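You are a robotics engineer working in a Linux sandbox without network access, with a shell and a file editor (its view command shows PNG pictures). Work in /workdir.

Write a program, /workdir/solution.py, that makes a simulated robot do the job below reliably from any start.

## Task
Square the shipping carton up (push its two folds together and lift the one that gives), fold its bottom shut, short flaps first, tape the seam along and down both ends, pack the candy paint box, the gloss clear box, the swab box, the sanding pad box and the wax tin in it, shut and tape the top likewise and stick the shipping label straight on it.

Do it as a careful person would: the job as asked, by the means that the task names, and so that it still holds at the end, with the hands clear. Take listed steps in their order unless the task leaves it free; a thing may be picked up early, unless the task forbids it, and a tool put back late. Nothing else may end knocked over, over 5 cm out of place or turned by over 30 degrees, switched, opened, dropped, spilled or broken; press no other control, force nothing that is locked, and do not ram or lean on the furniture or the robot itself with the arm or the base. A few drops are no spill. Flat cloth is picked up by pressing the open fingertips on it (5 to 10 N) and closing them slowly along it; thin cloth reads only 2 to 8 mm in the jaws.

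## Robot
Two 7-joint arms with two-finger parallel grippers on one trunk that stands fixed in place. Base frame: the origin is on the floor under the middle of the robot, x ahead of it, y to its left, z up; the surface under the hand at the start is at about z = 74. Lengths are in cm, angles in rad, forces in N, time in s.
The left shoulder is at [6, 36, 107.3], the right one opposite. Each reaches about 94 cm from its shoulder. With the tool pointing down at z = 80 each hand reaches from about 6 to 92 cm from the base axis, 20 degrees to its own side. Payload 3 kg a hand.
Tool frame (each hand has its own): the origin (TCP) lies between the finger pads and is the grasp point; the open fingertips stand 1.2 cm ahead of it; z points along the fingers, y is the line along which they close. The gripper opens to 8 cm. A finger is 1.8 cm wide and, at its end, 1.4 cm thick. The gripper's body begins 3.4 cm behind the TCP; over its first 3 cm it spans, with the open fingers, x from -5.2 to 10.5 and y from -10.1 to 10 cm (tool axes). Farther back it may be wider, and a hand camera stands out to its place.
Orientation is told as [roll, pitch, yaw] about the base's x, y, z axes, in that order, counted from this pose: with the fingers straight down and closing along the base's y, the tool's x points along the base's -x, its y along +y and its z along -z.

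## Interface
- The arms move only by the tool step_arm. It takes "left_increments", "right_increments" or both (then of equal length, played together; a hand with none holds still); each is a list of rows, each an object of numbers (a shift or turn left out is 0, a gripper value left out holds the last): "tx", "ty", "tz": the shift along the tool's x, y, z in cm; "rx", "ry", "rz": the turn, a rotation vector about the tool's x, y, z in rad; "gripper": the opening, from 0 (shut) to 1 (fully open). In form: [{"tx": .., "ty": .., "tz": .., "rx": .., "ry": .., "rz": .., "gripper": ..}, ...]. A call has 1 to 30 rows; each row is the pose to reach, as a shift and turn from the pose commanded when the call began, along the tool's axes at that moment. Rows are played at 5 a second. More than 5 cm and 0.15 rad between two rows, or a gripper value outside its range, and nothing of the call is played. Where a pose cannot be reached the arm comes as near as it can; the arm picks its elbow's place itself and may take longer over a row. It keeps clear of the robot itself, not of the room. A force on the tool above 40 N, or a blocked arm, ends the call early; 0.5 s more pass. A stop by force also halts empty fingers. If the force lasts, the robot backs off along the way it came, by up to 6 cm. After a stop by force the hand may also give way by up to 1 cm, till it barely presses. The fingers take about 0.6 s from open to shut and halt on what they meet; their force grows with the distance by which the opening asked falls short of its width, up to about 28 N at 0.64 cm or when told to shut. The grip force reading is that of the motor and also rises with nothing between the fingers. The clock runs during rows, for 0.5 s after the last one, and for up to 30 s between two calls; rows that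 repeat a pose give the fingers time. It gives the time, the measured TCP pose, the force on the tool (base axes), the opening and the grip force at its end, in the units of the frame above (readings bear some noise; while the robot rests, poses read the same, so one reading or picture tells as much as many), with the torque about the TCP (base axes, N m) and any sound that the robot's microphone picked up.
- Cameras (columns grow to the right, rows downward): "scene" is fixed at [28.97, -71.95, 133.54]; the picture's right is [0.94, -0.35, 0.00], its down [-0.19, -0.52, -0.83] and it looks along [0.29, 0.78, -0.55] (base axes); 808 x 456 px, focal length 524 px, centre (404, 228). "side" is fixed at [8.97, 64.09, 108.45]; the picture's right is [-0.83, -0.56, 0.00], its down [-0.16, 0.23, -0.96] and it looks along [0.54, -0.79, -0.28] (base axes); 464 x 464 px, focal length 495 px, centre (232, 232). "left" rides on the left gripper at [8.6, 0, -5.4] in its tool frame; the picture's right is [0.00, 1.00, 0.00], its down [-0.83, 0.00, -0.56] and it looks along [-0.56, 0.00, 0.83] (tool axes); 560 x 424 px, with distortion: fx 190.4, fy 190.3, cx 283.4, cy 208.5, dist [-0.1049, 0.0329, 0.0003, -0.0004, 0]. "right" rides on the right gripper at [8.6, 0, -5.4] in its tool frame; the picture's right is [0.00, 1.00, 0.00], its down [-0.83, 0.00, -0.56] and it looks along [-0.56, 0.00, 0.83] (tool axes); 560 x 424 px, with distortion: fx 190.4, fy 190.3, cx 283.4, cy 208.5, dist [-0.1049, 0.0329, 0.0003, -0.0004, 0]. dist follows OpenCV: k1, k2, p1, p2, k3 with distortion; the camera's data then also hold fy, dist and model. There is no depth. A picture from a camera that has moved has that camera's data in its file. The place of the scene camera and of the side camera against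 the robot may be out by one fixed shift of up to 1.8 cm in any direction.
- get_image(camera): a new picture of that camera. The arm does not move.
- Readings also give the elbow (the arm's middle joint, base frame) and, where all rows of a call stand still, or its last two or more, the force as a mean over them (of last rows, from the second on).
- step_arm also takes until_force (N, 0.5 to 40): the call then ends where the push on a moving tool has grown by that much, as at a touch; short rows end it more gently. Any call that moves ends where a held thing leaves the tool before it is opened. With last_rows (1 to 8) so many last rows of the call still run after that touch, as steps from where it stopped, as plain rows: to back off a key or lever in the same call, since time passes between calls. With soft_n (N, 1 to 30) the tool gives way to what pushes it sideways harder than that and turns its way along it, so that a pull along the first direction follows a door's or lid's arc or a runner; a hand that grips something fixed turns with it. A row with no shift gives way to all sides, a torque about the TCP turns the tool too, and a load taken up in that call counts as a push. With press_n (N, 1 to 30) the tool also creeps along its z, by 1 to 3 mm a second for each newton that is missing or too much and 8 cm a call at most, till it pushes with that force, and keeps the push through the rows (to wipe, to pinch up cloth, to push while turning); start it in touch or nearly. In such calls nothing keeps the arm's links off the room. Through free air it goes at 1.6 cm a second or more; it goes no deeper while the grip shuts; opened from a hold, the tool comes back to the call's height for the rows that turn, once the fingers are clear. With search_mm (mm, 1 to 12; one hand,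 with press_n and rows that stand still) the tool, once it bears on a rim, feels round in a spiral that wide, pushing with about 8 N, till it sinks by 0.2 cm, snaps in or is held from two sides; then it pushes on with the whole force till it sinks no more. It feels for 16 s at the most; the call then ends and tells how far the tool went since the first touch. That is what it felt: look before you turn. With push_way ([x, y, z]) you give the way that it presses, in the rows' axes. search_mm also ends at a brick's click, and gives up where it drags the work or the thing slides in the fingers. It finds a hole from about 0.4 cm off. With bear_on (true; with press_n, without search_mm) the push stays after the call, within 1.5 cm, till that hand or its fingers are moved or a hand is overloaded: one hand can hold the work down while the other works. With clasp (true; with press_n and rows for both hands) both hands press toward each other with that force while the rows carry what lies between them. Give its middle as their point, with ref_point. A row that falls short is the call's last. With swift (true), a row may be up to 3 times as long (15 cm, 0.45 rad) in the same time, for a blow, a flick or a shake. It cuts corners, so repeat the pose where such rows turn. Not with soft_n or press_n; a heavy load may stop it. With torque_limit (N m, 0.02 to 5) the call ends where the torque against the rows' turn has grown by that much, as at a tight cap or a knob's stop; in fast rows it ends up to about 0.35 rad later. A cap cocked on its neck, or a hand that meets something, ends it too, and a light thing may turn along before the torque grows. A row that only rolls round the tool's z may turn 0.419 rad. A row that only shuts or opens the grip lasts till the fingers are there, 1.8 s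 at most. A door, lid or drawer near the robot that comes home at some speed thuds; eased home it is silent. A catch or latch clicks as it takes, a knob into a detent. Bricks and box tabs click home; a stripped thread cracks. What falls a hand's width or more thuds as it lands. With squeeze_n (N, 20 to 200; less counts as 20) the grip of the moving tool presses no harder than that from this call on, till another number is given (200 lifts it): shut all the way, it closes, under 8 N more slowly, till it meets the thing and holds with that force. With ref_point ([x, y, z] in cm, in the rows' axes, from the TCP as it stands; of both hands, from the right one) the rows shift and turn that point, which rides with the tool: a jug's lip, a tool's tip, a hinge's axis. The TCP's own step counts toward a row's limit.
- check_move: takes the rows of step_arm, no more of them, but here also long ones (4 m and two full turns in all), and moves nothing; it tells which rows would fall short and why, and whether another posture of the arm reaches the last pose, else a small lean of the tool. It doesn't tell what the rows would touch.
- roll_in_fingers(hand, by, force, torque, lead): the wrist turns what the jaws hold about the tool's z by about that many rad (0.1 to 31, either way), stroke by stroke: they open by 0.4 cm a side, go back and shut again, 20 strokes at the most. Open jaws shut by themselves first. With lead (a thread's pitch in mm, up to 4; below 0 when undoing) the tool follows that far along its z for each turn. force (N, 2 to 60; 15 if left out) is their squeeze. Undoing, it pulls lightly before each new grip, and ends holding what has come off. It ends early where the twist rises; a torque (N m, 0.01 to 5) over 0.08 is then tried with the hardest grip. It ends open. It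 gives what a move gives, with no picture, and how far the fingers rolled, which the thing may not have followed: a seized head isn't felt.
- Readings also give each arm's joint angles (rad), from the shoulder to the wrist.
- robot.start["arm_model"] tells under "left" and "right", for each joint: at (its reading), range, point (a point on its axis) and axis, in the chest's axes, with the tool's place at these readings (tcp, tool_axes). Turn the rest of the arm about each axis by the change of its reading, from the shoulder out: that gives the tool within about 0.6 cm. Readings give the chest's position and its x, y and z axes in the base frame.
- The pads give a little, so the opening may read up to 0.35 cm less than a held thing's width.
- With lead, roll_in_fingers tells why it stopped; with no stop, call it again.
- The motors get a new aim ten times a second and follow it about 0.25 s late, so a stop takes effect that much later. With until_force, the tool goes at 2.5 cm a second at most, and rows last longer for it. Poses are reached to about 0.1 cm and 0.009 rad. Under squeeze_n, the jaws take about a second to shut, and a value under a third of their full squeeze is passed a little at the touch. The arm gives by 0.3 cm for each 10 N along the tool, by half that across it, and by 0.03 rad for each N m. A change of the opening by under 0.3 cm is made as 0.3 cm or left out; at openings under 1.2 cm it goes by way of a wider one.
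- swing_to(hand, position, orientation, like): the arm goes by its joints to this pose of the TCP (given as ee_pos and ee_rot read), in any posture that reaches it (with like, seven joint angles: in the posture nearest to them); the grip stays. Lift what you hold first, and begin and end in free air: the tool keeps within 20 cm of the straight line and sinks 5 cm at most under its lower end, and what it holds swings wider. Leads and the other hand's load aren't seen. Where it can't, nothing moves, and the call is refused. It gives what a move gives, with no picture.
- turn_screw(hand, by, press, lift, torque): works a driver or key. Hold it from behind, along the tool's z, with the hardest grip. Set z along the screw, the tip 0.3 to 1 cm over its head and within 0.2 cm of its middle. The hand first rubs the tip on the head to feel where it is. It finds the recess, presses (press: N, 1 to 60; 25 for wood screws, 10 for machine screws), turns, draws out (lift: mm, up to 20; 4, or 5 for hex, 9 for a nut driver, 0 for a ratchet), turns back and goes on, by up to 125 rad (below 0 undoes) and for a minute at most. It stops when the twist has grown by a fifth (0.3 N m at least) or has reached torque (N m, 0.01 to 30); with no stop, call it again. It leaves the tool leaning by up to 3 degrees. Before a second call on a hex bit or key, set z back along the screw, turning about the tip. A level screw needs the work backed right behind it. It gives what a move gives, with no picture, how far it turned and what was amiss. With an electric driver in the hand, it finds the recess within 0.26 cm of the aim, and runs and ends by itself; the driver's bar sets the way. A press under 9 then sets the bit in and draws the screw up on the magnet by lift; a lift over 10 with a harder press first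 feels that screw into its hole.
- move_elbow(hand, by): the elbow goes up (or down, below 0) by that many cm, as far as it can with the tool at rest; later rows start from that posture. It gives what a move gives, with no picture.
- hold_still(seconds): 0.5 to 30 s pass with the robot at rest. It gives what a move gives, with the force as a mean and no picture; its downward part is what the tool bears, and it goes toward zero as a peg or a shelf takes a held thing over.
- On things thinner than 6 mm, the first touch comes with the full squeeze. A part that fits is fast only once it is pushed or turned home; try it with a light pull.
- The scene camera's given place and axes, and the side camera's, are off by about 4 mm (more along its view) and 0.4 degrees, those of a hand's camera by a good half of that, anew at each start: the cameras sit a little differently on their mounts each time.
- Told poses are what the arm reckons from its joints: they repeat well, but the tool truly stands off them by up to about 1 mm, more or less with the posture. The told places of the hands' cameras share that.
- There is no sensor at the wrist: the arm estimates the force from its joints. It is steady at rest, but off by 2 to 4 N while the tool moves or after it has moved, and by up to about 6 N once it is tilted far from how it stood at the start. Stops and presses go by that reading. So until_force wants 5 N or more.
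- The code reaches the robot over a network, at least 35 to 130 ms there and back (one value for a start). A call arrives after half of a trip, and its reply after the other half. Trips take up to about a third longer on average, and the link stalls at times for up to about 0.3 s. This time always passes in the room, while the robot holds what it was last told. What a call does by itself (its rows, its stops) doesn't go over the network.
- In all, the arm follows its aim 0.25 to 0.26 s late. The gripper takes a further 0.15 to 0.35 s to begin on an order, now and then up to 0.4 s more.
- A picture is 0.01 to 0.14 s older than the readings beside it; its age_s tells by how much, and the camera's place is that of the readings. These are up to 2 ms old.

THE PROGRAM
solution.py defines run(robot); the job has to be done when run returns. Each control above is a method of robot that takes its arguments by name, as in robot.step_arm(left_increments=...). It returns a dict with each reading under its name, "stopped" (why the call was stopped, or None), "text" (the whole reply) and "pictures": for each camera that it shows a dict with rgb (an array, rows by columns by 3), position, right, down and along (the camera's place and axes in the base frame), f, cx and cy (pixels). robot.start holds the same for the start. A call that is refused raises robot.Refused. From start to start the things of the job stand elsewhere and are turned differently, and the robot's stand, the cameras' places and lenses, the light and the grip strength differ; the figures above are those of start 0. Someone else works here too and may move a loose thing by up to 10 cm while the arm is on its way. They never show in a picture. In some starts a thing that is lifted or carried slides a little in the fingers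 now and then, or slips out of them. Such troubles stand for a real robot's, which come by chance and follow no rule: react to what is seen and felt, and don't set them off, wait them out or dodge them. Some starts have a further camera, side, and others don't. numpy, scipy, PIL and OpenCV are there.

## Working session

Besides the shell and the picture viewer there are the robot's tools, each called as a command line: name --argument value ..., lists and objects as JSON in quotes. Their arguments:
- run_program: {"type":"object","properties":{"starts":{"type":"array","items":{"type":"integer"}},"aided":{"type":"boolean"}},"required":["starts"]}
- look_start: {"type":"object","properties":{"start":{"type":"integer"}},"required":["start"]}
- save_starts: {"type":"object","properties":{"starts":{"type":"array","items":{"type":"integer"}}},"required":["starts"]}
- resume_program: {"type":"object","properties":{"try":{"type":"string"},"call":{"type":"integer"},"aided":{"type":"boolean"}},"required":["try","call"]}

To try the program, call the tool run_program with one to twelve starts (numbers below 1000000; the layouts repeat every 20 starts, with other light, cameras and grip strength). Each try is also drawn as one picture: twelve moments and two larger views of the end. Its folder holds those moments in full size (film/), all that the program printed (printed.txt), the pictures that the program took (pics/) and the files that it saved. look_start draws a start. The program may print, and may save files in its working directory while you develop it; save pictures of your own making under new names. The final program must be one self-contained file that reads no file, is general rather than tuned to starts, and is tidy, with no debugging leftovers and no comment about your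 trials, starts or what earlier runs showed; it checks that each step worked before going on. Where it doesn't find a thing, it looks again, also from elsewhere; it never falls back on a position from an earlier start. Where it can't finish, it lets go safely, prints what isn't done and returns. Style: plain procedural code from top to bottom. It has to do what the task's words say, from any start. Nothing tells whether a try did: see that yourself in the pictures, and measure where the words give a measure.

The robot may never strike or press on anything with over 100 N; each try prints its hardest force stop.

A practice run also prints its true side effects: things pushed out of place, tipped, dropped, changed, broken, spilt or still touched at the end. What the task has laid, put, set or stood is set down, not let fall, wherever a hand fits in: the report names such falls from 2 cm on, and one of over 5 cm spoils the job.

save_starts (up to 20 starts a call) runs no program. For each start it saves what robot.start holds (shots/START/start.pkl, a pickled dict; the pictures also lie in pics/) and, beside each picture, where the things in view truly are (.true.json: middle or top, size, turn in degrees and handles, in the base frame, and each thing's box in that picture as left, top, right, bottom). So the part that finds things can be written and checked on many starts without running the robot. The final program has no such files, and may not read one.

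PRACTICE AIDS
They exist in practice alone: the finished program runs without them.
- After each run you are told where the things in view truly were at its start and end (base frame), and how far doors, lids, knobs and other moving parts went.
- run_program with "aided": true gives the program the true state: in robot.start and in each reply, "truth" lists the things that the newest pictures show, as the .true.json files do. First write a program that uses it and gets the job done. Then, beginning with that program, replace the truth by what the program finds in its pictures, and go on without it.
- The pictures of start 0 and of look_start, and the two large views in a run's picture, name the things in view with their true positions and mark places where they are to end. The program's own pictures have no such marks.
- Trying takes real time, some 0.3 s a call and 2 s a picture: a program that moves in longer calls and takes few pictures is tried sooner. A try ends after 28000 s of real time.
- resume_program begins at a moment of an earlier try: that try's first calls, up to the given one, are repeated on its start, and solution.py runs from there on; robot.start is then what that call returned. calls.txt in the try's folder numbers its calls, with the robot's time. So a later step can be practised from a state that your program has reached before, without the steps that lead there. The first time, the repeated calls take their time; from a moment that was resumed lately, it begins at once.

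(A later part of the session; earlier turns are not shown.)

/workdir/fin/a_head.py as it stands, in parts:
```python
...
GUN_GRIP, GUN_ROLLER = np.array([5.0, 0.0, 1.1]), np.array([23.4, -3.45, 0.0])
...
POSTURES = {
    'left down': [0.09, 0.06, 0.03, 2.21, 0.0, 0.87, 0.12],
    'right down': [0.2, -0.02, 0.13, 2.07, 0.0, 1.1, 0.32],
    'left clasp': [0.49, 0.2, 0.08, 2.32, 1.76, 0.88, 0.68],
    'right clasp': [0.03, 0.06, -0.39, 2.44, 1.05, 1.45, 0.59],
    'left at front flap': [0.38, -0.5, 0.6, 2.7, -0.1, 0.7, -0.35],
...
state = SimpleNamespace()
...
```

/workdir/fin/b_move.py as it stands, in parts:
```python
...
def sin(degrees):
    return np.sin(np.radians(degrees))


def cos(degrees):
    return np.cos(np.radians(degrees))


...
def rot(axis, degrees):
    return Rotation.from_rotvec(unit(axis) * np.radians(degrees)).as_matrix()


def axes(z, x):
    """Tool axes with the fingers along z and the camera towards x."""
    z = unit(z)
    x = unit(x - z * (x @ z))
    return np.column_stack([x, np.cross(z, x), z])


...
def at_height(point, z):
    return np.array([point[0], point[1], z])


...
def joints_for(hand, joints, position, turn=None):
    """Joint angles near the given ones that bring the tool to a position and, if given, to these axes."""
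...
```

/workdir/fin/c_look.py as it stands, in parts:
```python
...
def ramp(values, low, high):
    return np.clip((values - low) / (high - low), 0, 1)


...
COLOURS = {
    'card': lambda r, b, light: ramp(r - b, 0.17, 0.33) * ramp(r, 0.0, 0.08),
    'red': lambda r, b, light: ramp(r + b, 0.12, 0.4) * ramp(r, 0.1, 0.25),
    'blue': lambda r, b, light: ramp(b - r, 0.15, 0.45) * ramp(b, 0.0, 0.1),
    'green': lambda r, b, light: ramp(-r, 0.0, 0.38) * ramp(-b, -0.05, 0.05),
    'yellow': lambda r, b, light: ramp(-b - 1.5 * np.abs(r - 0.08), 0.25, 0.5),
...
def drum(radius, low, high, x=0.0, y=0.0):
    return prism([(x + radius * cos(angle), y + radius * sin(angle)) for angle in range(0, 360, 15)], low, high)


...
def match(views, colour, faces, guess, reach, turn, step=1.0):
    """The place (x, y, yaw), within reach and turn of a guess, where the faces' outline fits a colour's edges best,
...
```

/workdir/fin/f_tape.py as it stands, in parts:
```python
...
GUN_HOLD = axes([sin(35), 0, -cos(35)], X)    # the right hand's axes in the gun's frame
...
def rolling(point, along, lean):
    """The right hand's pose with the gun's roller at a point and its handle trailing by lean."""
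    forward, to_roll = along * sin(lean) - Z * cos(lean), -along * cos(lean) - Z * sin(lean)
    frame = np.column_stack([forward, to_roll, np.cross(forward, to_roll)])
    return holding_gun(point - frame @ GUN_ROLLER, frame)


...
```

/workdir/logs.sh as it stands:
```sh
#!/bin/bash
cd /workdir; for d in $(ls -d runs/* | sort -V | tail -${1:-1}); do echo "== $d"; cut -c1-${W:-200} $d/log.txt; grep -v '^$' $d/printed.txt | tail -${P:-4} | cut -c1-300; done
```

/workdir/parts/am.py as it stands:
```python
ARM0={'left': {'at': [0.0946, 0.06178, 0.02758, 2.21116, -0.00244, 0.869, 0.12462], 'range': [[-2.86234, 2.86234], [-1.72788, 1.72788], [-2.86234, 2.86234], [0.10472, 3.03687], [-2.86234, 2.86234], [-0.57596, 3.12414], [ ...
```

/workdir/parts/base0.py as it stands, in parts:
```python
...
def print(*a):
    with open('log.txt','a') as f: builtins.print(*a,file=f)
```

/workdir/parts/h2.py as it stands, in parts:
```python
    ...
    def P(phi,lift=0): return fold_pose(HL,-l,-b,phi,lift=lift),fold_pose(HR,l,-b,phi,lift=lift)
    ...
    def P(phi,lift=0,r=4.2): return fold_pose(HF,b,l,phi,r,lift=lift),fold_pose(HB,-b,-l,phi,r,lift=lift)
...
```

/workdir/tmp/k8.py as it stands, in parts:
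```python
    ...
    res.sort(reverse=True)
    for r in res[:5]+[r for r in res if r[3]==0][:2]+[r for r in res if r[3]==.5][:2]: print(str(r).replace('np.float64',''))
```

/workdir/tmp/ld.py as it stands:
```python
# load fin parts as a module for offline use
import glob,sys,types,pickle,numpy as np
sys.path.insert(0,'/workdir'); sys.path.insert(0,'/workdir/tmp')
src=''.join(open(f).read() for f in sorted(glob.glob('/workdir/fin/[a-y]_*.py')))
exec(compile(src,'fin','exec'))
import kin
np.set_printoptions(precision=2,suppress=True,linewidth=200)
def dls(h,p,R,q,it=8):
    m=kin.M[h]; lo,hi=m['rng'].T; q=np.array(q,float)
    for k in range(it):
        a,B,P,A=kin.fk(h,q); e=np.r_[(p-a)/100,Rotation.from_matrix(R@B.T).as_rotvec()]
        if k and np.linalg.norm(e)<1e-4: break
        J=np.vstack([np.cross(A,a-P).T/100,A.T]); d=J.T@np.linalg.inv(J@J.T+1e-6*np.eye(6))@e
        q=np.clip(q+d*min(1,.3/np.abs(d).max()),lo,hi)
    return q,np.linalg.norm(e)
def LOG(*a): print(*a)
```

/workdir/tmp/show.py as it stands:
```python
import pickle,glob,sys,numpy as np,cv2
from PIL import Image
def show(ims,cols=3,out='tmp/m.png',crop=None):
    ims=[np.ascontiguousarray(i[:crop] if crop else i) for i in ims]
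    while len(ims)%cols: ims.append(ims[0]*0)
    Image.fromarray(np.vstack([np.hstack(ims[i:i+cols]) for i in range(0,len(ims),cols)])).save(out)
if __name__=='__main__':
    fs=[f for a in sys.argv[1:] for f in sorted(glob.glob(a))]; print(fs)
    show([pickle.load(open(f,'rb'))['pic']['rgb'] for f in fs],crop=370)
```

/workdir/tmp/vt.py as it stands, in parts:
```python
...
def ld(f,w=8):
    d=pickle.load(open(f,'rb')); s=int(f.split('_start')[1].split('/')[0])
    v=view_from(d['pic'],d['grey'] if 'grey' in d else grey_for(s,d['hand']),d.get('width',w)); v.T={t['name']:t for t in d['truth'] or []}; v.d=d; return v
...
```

```bash
cd /workdir; W=220 ./logs.sh 1 | sed 's/, /,/g'
```

```text
== runs/057_start2
 v2 the carton all [50.5,-11.2,8.1] q .27 .30 .41 err [0.0,-0.6,-0.9] [89.0] bB=48 fB=49 lB=89 rB=88 rT=-0
 v3 the tape gun gun [38.7,-47.4,2.2] q .72 err [0.4,0.1,0.2]
 v4 the tape gun near [38.6,-47.5,2.3] q .78 err [0.3,0.0,0.3]
gun in fingers [-0.44,0.22,0.73] 0.88 2.19 [-0.4,0.1,-0.0]
gun in fingers [-0.47,0.25,0.44] 0.88 2.19 [-0.4,0.1,-0.0]
free [-0.09,-15.26,-3.4] [0.1,1.3,-5.7] [-0.4,-0.0,-0.0]  [-1.82,0.99,1.26,2.43,-2.04,-0.25,1.48]
-14.8 [-0.01,-14.64,-3.37] [-0.6,0.9,-7.2] [-0.3,-0.0,-0.0]  [-1.83,1.02,1.28,2.45,-2.04,-0.21,1.47]
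-14.5 [-0.03,-14.33,-3.37] [-0.6,0.6,-6.1] [-0.3,-0.0,-0.0]  [-1.84,1.04,1.29,2.46,-2.04,-0.2,1.47]
-14.2 [-0.08,-14.03,-3.35] [-1.1,0.8,-7.7] [-0.4,0.1,-0.1]  [-1.84,1.04,1.29,2.46,-2.04,-0.18,1.46]
-13.9 [-0.11,-13.68,-3.39] [-0.7,1.2,-7.7] [-0.4,0.0,-0.1]  [-1.84,1.06,1.3,2.47,-2.04,-0.16,1.46]
-13.6 [-0.0,-13.48,-3.42] [-1.8,0.8,-7.2] [-0.4,-0.0,-0.0]  [-1.85,1.08,1.31,2.48,-2.05,-0.15,1.46]
-13.4 [-0.0,-13.34,-3.38] [-1.0,0.3,-7.5] [-0.3,0.0,-0.1]  [-1.85,1.09,1.31,2.48,-2.05,-0.13,1.46]
-13.2 [-0.03,-13.33,-3.57] [-1.3,-2.9,-5.9] [-0.4,-0.0,-0.1]  [-1.86,1.1,1.32,2.49,-2.05,-0.12,1.45]
-13.0 [-0.02,-13.26,-3.58] [0.2,-4.5,-6.0] [-0.4,-0.0,-0.1] rip [-1.86,1.11,1.32,2.49,-2.06,-0.1,1.45]
-12.8 [-0.02,-13.19,-3.72] [0.9,-5.4,-6.7] [-0.3,0.0,-0.1]  [-1.87,1.12,1.33,2.5,-2.06,-0.09,1.45]
back [-0.11,-14.04,-3.41] [-2.6,2.6,-6.6] [-0.3,0.1,-0.1]  [-1.84,1.05,1.29,2.47,-2.02,-0.18,1.44]
press [-0.02,-13.2,-3.6] [0.6,-4.4,-6.4] [-0.4,0.0,-0.1]  [-1.87,1.12,1.33,2.5,-2.05,-0.09,1.44]
press [0.0,-13.19,-3.7] [-1.3,-4.4,-5.0] [-0.4,0.1,-0.0]  [-1.86,1.12,1.33,2.5,-2.05,-0.09,1.44]
press [-0.02,-13.17,-3.75] [0.1,-3.7,-6.6] [-0.4,0.0,-0.1]  [-1.87,1.12,1.33,2.5,-2.05,-0.09,1.43]
pos [0.06,-13.15,-3.63] [-1.7,-3.4,-7.3] [-0.3,0.0,-0.0]  [-1.85,1.12,1.32,2.49,-2.05,-0.11,1.43]
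-2.6 [0.03,-13.12,-2.7] [-1.5,-3.9,-7.3] [-0.4,0.0,-0.0]  [-1.86,1.07,1.34,2.5,-2.02,-0.13,1.44]
-1.6 [0.0,-13.15,-1.72] [-0.9,-3.4,-8.7] [-0.4,-0.0,-0.1] rip [-1.87,1.02,1.35,2.5,-1.99,-0.16,1.44]
-0.4 [-0.0,-13.13,-0.48] [-1.6,-3.1,-8.0] [-0.4,-0.0,-0.1]  [-1.87,0.96,1.38,2.5,-1.95,-0.21,1.46]
(-14.6,0,45) [-0.05,-14.18,0.28] [-2.3,2.5,-8.9] [-0.4,0.0,-0.0]  [-1.84,0.86,1.33,2.45,-1.94,-0.33,1.5]
(-13.4,1.8,30) [-0.04,-12.96,2.13] [-1.4,1.9,-8.3] [-0.4,-0.0,-0.1]  [-2.06,0.68,1.71,2.54,-1.88,-0.22,1.52]
(-11.4,1.9,17) [-0.08,-10.93,2.34] [-0.5,2.8,-5.7] [-0.4,-0.0,-0.1]  [-2.29,0.57,2.12,2.59,-1.86,-0.1,1.59]
1.5 [-0.01,-10.91,1.92] [0.0,2.1,-4.2] [-0.4,0.0,-0.0]  [-2.25,0.6,2.09,2.59,-1.88,-0.06,1.6]
1.2 [-0.07,-10.96,1.6] [-1.5,2.0,-5.9] [-0.4,-0.0,-0.0]  [-2.22,0.62,2.06,2.59,-1.91,-0.04,1.61]
1.0 [-0.03,-10.94,1.43] [-1.9,2.1,-5.4] [-0.4,0.0,-0.0]  [-2.2,0.63,2.05,2.59,-1.92,-0.03,1.62]
0.8 [-0.03,-10.98,1.25] [-2.3,2.7,-5.1] [-0.4,-0.0,-0.0]  [-2.19,0.64,2.04,2.59,-1.94,-0.02,1.62]
-9 [-0.09,-8.61,1.2] [-0.5,1.3,-6.5] [-0.4,0.0,0.0]  [-2.15,0.68,2.09,2.62,-1.91,0.09,1.62]
-7 [-0.11,-6.62,1.28] [-1.8,1.5,-6.2] [-0.4,0.0,-0.1]  [-2.12,0.69,2.14,2.64,-1.9,0.16,1.65]
-5 [-0.17,-4.68,1.3] [-0.5,1.4,-7.0] [-0.4,0.0,-0.1]  [-2.1,0.67,2.2,2.64,-1.87,0.21,1.68]
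-3 [-0.14,-2.55,1.36] [-1.9,0.9,-5.2] [-0.4,-0.1,-0.0] snap [-2.08,0.65,2.26,2.64,-1.86,0.25,1.72]
left off [-0.22,-2.36,1.51] [-3.0,0.7,-2.2] [-0.4,-0.0,-0.1]  [-2.08,0.65,2.26,2.64,-1.86,0.24,1.72]
-1 [-0.25,-0.6,1.42] [-3.0,0.7,-4.1] [-0.4,-0.0,-0.1] rip [-2.06,0.61,2.42,2.63,-1.7,0.4,1.62]
1 [-0.25,1.35,1.42] [-1.3,0.3,-5.4] [-0.4,0.0,-0.0] rip [-1.94,0.56,2.5,2.59,-1.61,0.59,1.56]
3 [-0.15,3.4,1.5] [-0.6,1.5,-6.5] [-0.4,-0.0,-0.1]  [-1.74,0.5,2.48,2.52,-1.57,0.78,1.52]
5 [-0.2,5.5,1.51] [-1.6,1.0,-5.3] [-0.4,0.0,-0.0] rip [-1.59,0.37,2.47,2.42,-1.49,0.92,1.47]
7 [-0.22,7.36,1.54] [-1.9,2.2,-5.2] [-0.4,0.0,-0.0]  [-1.46,0.22,2.44,2.31,-1.42,1.02,1.4]
9 [-0.29,9.4,1.57] [-2.5,0.6,-6.6] [-0.4,-0.0,-0.0]  [-1.39,0.04,2.43,2.19,-1.32,1.07,1.31]
10.5 [-0.24,10.91,1.54] [-2.2,1.5,-6.0] [-0.4,0.0,0.0]  [-1.36,-0.1,2.43,2.09,-1.24,1.1,1.24]
11.5 [-0.28,11.98,1.6] [-1.6,2.6,-6.1] [-0.4,-0.0,-0.0]  [-1.35,-0.18,2.43,2.04,-1.2,1.12,1.2]
(12.8,1.6,-50) [-0.29,13.13,2.49] [-2.4,2.1,-6.9] [-0.4,0.0,0.0] snap [-1.34,-0.29,2.44,1.94,-1.14,1.16,1.1]
(14.4,1.0,-60) [-0.32,14.81,1.92] [-3.1,2.5,-6.7] [-0.5,0.0,-0.0]  [-1.31,-0.51,2.42,1.78,-1.04,1.21,0.97]
(14.4,-0.5,-72) [-0.31,14.81,0.27] [-3.0,3.8,-5.3] [-0.4,0.1,0.0]  [-1.33,-0.71,2.44,1.66,-1.0,1.27,0.86]
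held [-0.32,14.86,0.34] [-2.3,4.3,-6.2] [-0.5,0.1,-0.0]  [-1.34,-0.7,2.46,1.66,-1.02,1.28,0.86]
14.1 [-0.33,14.59,0.18] [-2.2,3.8,-5.8] [-0.5,0.0,-0.0]  [-1.32,-0.71,2.42,1.68,-1.0,1.26,0.86]
13.8 [-0.33,14.28,0.14] [-1.8,5.0,-5.6] [-0.5,0.1,-0.1]  [-1.31,-0.7,2.42,1.69,-1.0,1.25,0.87]
13.6 [-0.31,14.1,0.21] [-2.3,5.5,-6.1] [-0.4,0.0,-0.0]  [-1.31,-0.7,2.42,1.7,-1.01,1.25,0.87]
13.4 [-0.31,13.9,0.15] [-1.7,4.7,-6.2] [-0.4,0.1,0.0]  [-1.31,-0.7,2.41,1.7,-1.01,1.25,0.87]
13.2 [-0.31,13.71,0.09] [-3.1,4.5,-6.8] [-0.4,0.1,-0.0]  [-1.31,-0.69,2.41,1.71,-1.01,1.25,0.87]
13.0 [-0.3,13.45,0.15] [-1.5,5.2,-7.1] [-0.5,0.1,0.0]  [-1.3,-0.69,2.41,1.72,-1.02,1.24,0.88]
-2 [-0.37,13.47,-1.17] [-3.2,3.3,-4.9] [-0.4,0.0,-0.1]  [-1.3,-0.71,2.41,1.72,-1.0,1.23,0.89]
-3.5 [-0.37,13.56,-2.7] [-3.2,3.7,-5.6] [-0.4,0.1,-0.1]  [-1.31,-0.74,2.41,1.72,-0.99,1.22,0.91]
-4.8 [-0.34,13.58,-3.95] [-1.6,4.1,-4.4] [-0.5,0.1,-0.1]  [-1.32,-0.76,2.44,1.71,-1.0,1.22,0.93]
-60 [-0.35,13.88,-3.86] [-1.6,4.1,-8.1] [-0.5,0.1,-0.1]  [-1.31,-0.59,2.4,1.83,-1.03,1.13,1.06]
-50 [-0.27,13.96,-3.88] [-1.1,3.6,-6.3] [-0.4,-0.0,-0.0]  [-1.27,-0.44,2.34,1.95,-1.07,1.04,1.18]
-44 [-0.39,14.0,-3.98] [-0.6,4.5,-6.7] [-0.4,0.1,-0.1]  [-1.24,-0.35,2.3,2.02,-1.11,0.99,1.26]
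-40 [-0.42,13.89,-3.89] [-1.7,5.1,-7.6] [-0.4,0.0,-0.0]  [-1.22,-0.29,2.27,2.07,-1.14,0.96,1.31]
-36 [-0.41,13.9,-3.89] [-0.6,4.6,-7.8] [-0.4,-0.0,-0.1]  [-1.21,-0.22,2.24,2.11,-1.18,0.94,1.36]
-32 [-0.4,14.05,-3.93] [-2.3,7.2,-8.9] [-0.4,0.0,-0.0]  [-1.2,-0.15,2.22,2.15,-1.24,0.91,1.43]
off [-0.36,16.0,-3.83] [-0.9,1.9,-7.2] [-0.5,-0.0,0.0]  [-1.25,-0.34,2.31,2.01,-1.1,0.97,1.29]
up [-0.26,16.25,8.96] [-3.1,4.2,-7.4] [-0.5,0.0,-0.1]  [-1.18,-0.16,2.27,1.88,-1.09,1.16,1.07]
gun in fingers [-0.41,0.25,-0.44] 0.9 2.19 [-0.3,0.1,-0.2]
!! stopped in row 18 (right hand): the force on the tool changed by as much as was asked; the commanded pose now lies on the row's line,as far along as the tool got []
 v8 the tape gun gun [38.7,-47.2,2.5] q .72 err [0.4,0.0,0.5]
 v9 the tape gun near [38.6,-47.2,2.5] q .77 err [0.3,0.0,0.5]
!! hop refused right down
 v11 the carton all [50.6,-11.3,8.6] q .29 .34 .43 err [-0.1,-0.6,-0.7] [88.9] bB=86 fB=86 lB=90 lT=0 rB=90
tape shows [-0.01,-0.02,0.38,0.39,0.41,-0.02,-0.02,0.01,-0.01] [-0.01,-0.0,0.37,0.58,0.64,0.0,-0.01,-0.0,0.45]
## end 452.2
```

```bash
cd /workdir; cat > tmp/k9.py <<'E'
exec(open('/workdir/tmp/ld.py').read()); exec(open('/workdir/parts/am.py').read())
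state.arms=ARM0; state.last={'chest position':np.array([0,0,107.31])}
lo,hi=np.transpose(ARM0['right']['range'])
def path(mid,l0=17):
    return [(-19,3,45),(-15,-3.6,45),(-13.2,-3.6,45),(-13.2,-.4,45),(-14.6,0,45),(-13.4,1.8,30),(-11.4,1.6,l0),(-11.4,1,l0),(-3,.5,mid),(11.3,1,-45),(11.5,2.6,-45),(14,1.6,-60),(14,-.5,-72),(13.5,-4.8,-72),(14,-4.8,-36),(16,8,-40)]
def sim(place,top,beta,P,seed,verbose=False):
    G=axes([sin(beta),0,-cos(beta)],X); state.gun=-G.T@GUN_GRIP,G.T
    middle,(across,along,_)=at_height(place,top),rot(Z,place[2]).T
    gun=lambda w,h,l: rolling(middle+along*w+Z*h,along,l)
    q=joints_for('right',np.array(seed),*gun(*P[0])); worst=(9,0,0)
    for k,(a,b) in enumerate(zip(P,P[1:])):
        for s in np.linspace(0,1,7)[1:]:
            q,e=dls('right',*gun(*(np.array(a)+(np.array(b)-a)*s)),q)
            m=np.minimum(q-lo,hi-q); mm=m.min()-10*e*(e>1e-3)
            if mm<worst[0]: worst=(round(mm,2),m.argmin()+1,k+1)
        if verbose: print(b,q)
    return worst
if __name__=='__main__':
  H,L=POSTURES['right taping high'],POSTURES['right taping low']
  sim((50.5,-10.6,9),92.9,35,path(12),H,True)
  for top,seed,mid in ((92.9,H,12),(84.5,L,0)):
    for beta in (30,35,40):
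        print(top,beta,[sim(p,top,beta,path(mid),seed) for p in ((51,-10,10),(51,-12.5,10),(51,-7.5,10),(48.5,-10,10),(53.5,-10,10),(51,-10,5),(51,-10,15))])
E
python3 tmp/k9.py | sed 's/np.float64//g; s/np.int64//g; s/(\([-0-9.]*\))/\1/g'
```

```text
(-15, -3.6, 45) [-1.83  1.03  1.3   2.41 -2.19 -0.21  1.62]
(-13.2, -3.6, 45) [-1.84  1.09  1.33  2.45 -2.2  -0.13  1.62]
(-13.2, -0.4, 45) [-1.86  0.97  1.39  2.45 -2.13 -0.21  1.67]
(-14.6, 0, 45) [-1.86  0.91  1.37  2.42 -2.12 -0.28  1.68]
(-13.4, 1.8, 30) [-2.06  0.68  1.74  2.49 -2.08 -0.19  1.74]
(-11.4, 1.6, 17) [-2.31  0.53  2.16  2.55 -2.01 -0.1   1.77]
(-11.4, 1, 17) [-2.26  0.56  2.11  2.56 -2.04 -0.06  1.78]
(-3, 0.5, 12) [-2.22  0.54  2.38  2.61 -1.92  0.16  1.84]
(11.3, 1, -45) [-1.76 -0.17  2.86  2.02 -1.26  1.19  1.21]
(11.5, 2.6, -45) [-1.75 -0.16  2.86  2.   -1.25  1.2   1.18]
(14, 1.6, -60) [-1.68 -0.44  2.86  1.76 -1.22  1.36  1.02]
(14, -0.5, -72) [-1.66 -0.63  2.86  1.64 -1.23  1.45  0.93]
(13.5, -4.8, -72) [-1.66 -0.69  2.86  1.65 -1.23  1.42  0.99]
(14, -4.8, -36) [-1.75 -0.2   2.82  2.07 -1.27  1.04  1.4 ]
(16, 8, -40) [-1.71 -0.15  2.85  1.86 -1.17  1.23  1.1 ]
92.9 30 [(0.16, 6, 1), (0.13, 6, 1), (0.22, 2, 2), (0.15, 6, 1), (0.16, 6, 1), (0.22, 2, 2), (0.12, 6, 1)]
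92.9 35 [(-0.02, 3, 9), (-0.11, 3, 9), (0.13, 6, 1), (-0.06, 3, 9), (0.0, 3, 9), (0.14, 6, 1), (-0.11, 3, 9)]
92.9 40 [(-10.04, 1, 10), (-11.47, 1, 11), (-11.43, 1, 10), (-13.87, 1, 12), (-6.47, 1, 9), (-9.53, 1, 9), (-13.57, 1, 11)]
84.5 30 [(0.21, 2, 2), (0.27, 2, 2), (0.16, 2, 2), (0.23, 4, 8), (0.2, 2, 2), (0.15, 2, 2), (0.27, 6, 1)]
84.5 35 [(0.27, 6, 1), (0.18, 6, 1), (0.31, 2, 2), (0.28, 4, 8), (0.26, 6, 1), (0.29, 2, 2), (0.12, 6, 1)]
84.5 40 [(0.12, 6, 1), (0.01, 3, 13), (0.2, 6, 1), (0.12, 6, 1), (0.11, 6, 1), (0.27, 6, 1), (0.0, 3, 9)]
```

```bash
cd /workdir; cat > tmp/k10.py <<'E'
__name__='x'
exec(open('/workdir/tmp/k9.py').read())
H,L=POSTURES['right taping high'],POSTURES['right taping low']
PL=((51,-10,10),(51,-12.5,10),(51,-7.5,10),(48.5,-10,10),(53.5,-10,10),(51,-10,5),(51,-10,15),(50,-12,14))
for top,seed,mid in ((92.9,H,12),(92.9,H,0),(84.5,L,0)):
    for beta in (28,30,32,34):
        P=path(mid); P[0]=(-18,1,40)
        print(top,mid,beta,' '.join('%5.2f/q%d@%-2d'%sim(p,top,beta,P,seed) for p in PL))
sim((51,-10,10),92.9,31,P,H,True)
E
python3 tmp/k10.py
```

```text
92.9 12 28  0.25/q2@2   0.31/q2@2   0.19/q2@2   0.27/q2@2   0.25/q2@2   0.17/q2@2   0.24/q6@1   0.15/q6@1 
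92.9 12 30  0.31/q2@2   0.20/q6@1   0.26/q2@2   0.29/q4@8   0.31/q2@2   0.24/q2@2   0.11/q6@1   0.11/q6@1 
92.9 12 32  0.25/q6@1   0.11/q6@1   0.33/q2@2   0.24/q6@1   0.23/q6@1   0.31/q2@2   0.11/q6@1   0.00/q3@9 
92.9 12 34  0.12/q6@1   0.00/q3@9   0.29/q6@1   0.11/q6@1   0.13/q6@1   0.33/q3@13 -0.01/q3@9  -0.06/q3@9 
92.9 0 28  0.25/q2@2   0.31/q2@2   0.19/q2@2   0.27/q2@2   0.25/q2@2   0.17/q2@2   0.24/q6@1   0.15/q6@1 
92.9 0 30  0.31/q2@2   0.20/q6@1   0.26/q2@2   0.29/q3@13  0.31/q2@2   0.24/q2@2   0.11/q6@1   0.11/q6@1 
92.9 0 32  0.25/q6@1   0.11/q6@1   0.33/q2@2   0.24/q6@1   0.23/q6@1   0.31/q2@2   0.11/q3@13  0.00/q3@9 
92.9 0 34  0.12/q6@1   0.00/q3@9   0.29/q6@1   0.07/q3@13  0.13/q6@1   0.27/q3@13 -0.02/q3@9  -0.07/q3@9 
84.5 0 28  0.16/q2@2   0.22/q2@2   0.10/q2@2   0.17/q2@2   0.15/q2@2   0.09/q2@2   0.24/q2@2   0.28/q2@2 
84.5 0 30  0.22/q2@2   0.28/q2@2   0.16/q2@2   0.23/q2@2   0.21/q2@2   0.15/q2@2   0.31/q2@2   0.30/q4@8 
84.5 0 32  0.28/q2@2   0.32/q4@8   0.22/q2@2   0.25/q4@8   0.28/q2@2   0.21/q2@2   0.33/q6@1   0.29/q6@1 
84.5 0 34  0.32/q7@8   0.33/q6@1   0.29/q2@2   0.27/q4@8   0.33/q7@8   0.26/q2@2   0.26/q6@1   0.23/q6@1 
(-15, -3.6, 45) [-1.89  1.31  1.32  2.5  -1.99  0.02  1.25]
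(-13.2, -3.6, 45) [-1.89  1.39  1.34  2.53 -2.07  0.11  1.3 ]
(-13.2, -0.4, 45) [-1.91  1.3   1.42  2.54 -1.96  0.07  1.29]
(-14.6, 0, 45) [-1.91  1.21  1.41  2.53 -1.86 -0.01  1.23]
(-13.4, 1.8, 30) [-1.96  1.14  1.69  2.6  -1.92  0.2   1.33]
(-11.4, 1.6, 17) [-1.94  1.06  1.9   2.65 -1.97  0.39  1.41]
(-11.4, 1, 17) [-1.93  1.07  1.88  2.65 -2.    0.4   1.43]
(-3, 0.5, 0) [-1.71  0.83  2.17  2.64 -1.92  0.74  1.59]
(11.3, 1, -45) [-1.26 -0.22  2.32  2.06 -1.27  1.05  1.23]
(11.5, 2.6, -45) [-1.25 -0.2   2.32  2.04 -1.27  1.07  1.2 ]
(14, 1.6, -60) [-1.3  -0.51  2.4   1.83 -1.13  1.15  1.01]
(14, -0.5, -72) [-1.33 -0.7   2.45  1.71 -1.1   1.21  0.9 ]
(13.5, -4.8, -72) [-1.35 -0.77  2.47  1.72 -1.09  1.18  0.97]
(14, -4.8, -36) [-1.28 -0.27  2.31  2.1  -1.28  0.91  1.43]
(16, 8, -40) [-1.23 -0.18  2.33  1.91 -1.18  1.11  1.12]
```

```bash
cd /workdir; cat > tmp/g8.py <<'E'
exec(open('/workdir/tmp/vt.py').read())
HUB=drum(3.6, 2.4, 2.5, x=12.6, y=2.56)
for f in sorted(glob.glob('/workdir/runs/056_start2/v*tapebotto_right.pkl')+glob.glob('/workdir/runs/0[45][73]_start4/v*heldgun*.pkl')):
    view=ld(f)
    if view.d.get('width',8)!=8: continue
    tcp,tool=view.d['tool']; pads = np.column_stack([Z, X, Y])
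    view.position, view.frame = (view.position - tcp) @ tool @ pads, (tool @ pads).T @ view.frame
    print(f[14:],*match([view], 'red', [(face - GUN_GRIP) @ GUN_HOLD @ pads for face in HUB], (0, 0, 0), 4, 0, 0.5))
E
python3 tmp/g8.py
```

```text
047_start4/v013_heldgun_right.pkl [0.   0.06 0.  ] 0.9921394
047_start4/v014_heldgun_right.pkl [-0.16  0.41  0.  ] 0.8343729
047_start4/v015_heldgun_right.pkl [ 0.03 -0.16  0.  ] 0.9970034
053_start4/v029_heldgun_right.pkl [0.   0.09 0.  ] 0.97073907
053_start4/v030_heldgun_right.pkl [-0.06  0.44  0.  ] 0.9160239
056_start2/v024_tapebotto_right.pkl [3.78 3.12 0.  ] 0.055609945
056_start2/v025_tapebotto_right.pkl [ 4.19 -4.81  0.  ] 0.26463258
056_start2/v027_tapebotto_right.pkl [-0.56  0.38  0.  ] 0.97568214
056_start2/v028_tapebotto_right.pkl [-0.59  0.38  0.  ] 0.951655
056_start2/v030_tapebotto_right.pkl [-0.78  0.56  0.  ] 0.7312654
056_start2/v031_tapebotto_right.pkl [-0.44  0.22  0.  ] 0.9331078
056_start2/v038_tapebotto_right.pkl [-0.53  0.44  0.  ] 0.9849631
056_start2/v039_tapebotto_right.pkl [-0.5   0.38  0.  ] 0.9447489
056_start2/v041_tapebotto_right.pkl [-0.75  0.59  0.  ] 0.74220663
056_start2/v042_tapebotto_right.pkl [-0.41  0.25  0.  ] 0.96810555
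056_start2/v049_tapebotto_right.pkl [-0.62  0.34  0.  ] 0.92358714
056_start2/v050_tapebotto_right.pkl [-0.59  0.31  0.  ] 0.9589882
056_start2/v052_tapebotto_right.pkl [-0.78  0.53  0.  ] 0.7644058
056_start2/v053_tapebotto_right.pkl [-0.62  0.06  0.  ] 0.9610219
056_start2/v062_tapebotto_right.pkl [-0.53  0.41  0.  ] 0.9552766
056_start2/v063_tapebotto_right.pkl [-0.56  0.41  0.  ] 0.9623925
056_start2/v065_tapebotto_right.pkl [-0.75  0.53  0.  ] 0.7659018
056_start2/v066_tapebotto_right.pkl [-0.38  0.28  0.  ] 0.9249002
```

```bash
cd /workdir; cat > tmp/g8.py <<'E'
exec(open('/workdir/tmp/vt.py').read())
HUB=drum(3.6, 2.4, 2.5, x=12.6, y=2.56)
COLOURS['a']=lambda r,b,l: ramp(r+b,0.35,0.65)
COLOURS['b']=lambda r,b,l: ramp(r+b,0.0,0.9)*ramp(r,0.1,0.25)
COLOURS['c']=lambda r,b,l: ramp(r+b,0.12,0.4)*np.exp(l+r)
for f in sorted(glob.glob('/workdir/runs/056_start2/v0[23]*tapebotto_right.pkl')+glob.glob('/workdir/runs/0[45][73]_start4/v*heldgun*.pkl')):
    view=ld(f)
    if view.d.get('width',8)!=8 or view.d['tool'][0][2]>110 and 0: continue
    tcp,tool=view.d['tool']; pads = np.column_stack([Z, X, Y])
    view.position, view.frame = (view.position - tcp) @ tool @ pads, (tool @ pads).T @ view.frame
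    print(f[14:30],*[np.r_[match([view], c, [(face - GUN_GRIP) @ GUN_HOLD @ pads for face in HUB], (0, 0, 0), 4, 0, 0.5)][[0,1,3]] for c in 'abc'])
E
python3 tmp/g8.py
```

```text
047_start4/v013_ [0.06 0.03 0.98] [0.03 0.06 0.82] [0.09 0.06 1.4 ]
047_start4/v014_ [-0.12  0.41  0.82] [-0.09  0.41  0.75] [-0.06  0.41  0.73]
047_start4/v015_ [ 0.09 -0.19  0.99] [ 0.09 -0.16  0.83] [ 0.12 -0.16  1.39]
053_start4/v029_ [0.06 0.06 0.94] [0.03 0.09 0.8 ] [0.06 0.09 1.46]
053_start4/v030_ [-0.03  0.44  0.89] [-0.03  0.44  0.79] [0.06 0.41 0.84]
056_start2/v024_ [2.06 2.19 0.06] [1.84 2.12 0.06] [1.84 2.12 0.12]
056_start2/v025_ [ 3.69 -4.38  0.25] [ 3.94 -4.56  0.24] [ 3.69 -4.38  0.32]
056_start2/v027_ [-0.5   0.34  0.95] [-0.53  0.38  0.8 ] [-0.5   0.34  1.33]
056_start2/v028_ [-0.53  0.38  0.93] [-0.56  0.38  0.8 ] [-0.53  0.38  1.25]
056_start2/v030_ [-0.75  0.56  0.71] [-0.72  0.56  0.68] [-0.69  0.53  0.77]
056_start2/v031_ [-0.41  0.22  0.9 ] [-0.41  0.22  0.78] [-0.38  0.22  1.19]
056_start2/v038_ [-0.47  0.41  0.97] [-0.5   0.41  0.81] [-0.44  0.41  1.25]
056_start2/v039_ [-0.47  0.38  0.92] [-0.47  0.38  0.79] [-0.44  0.38  1.22]
```

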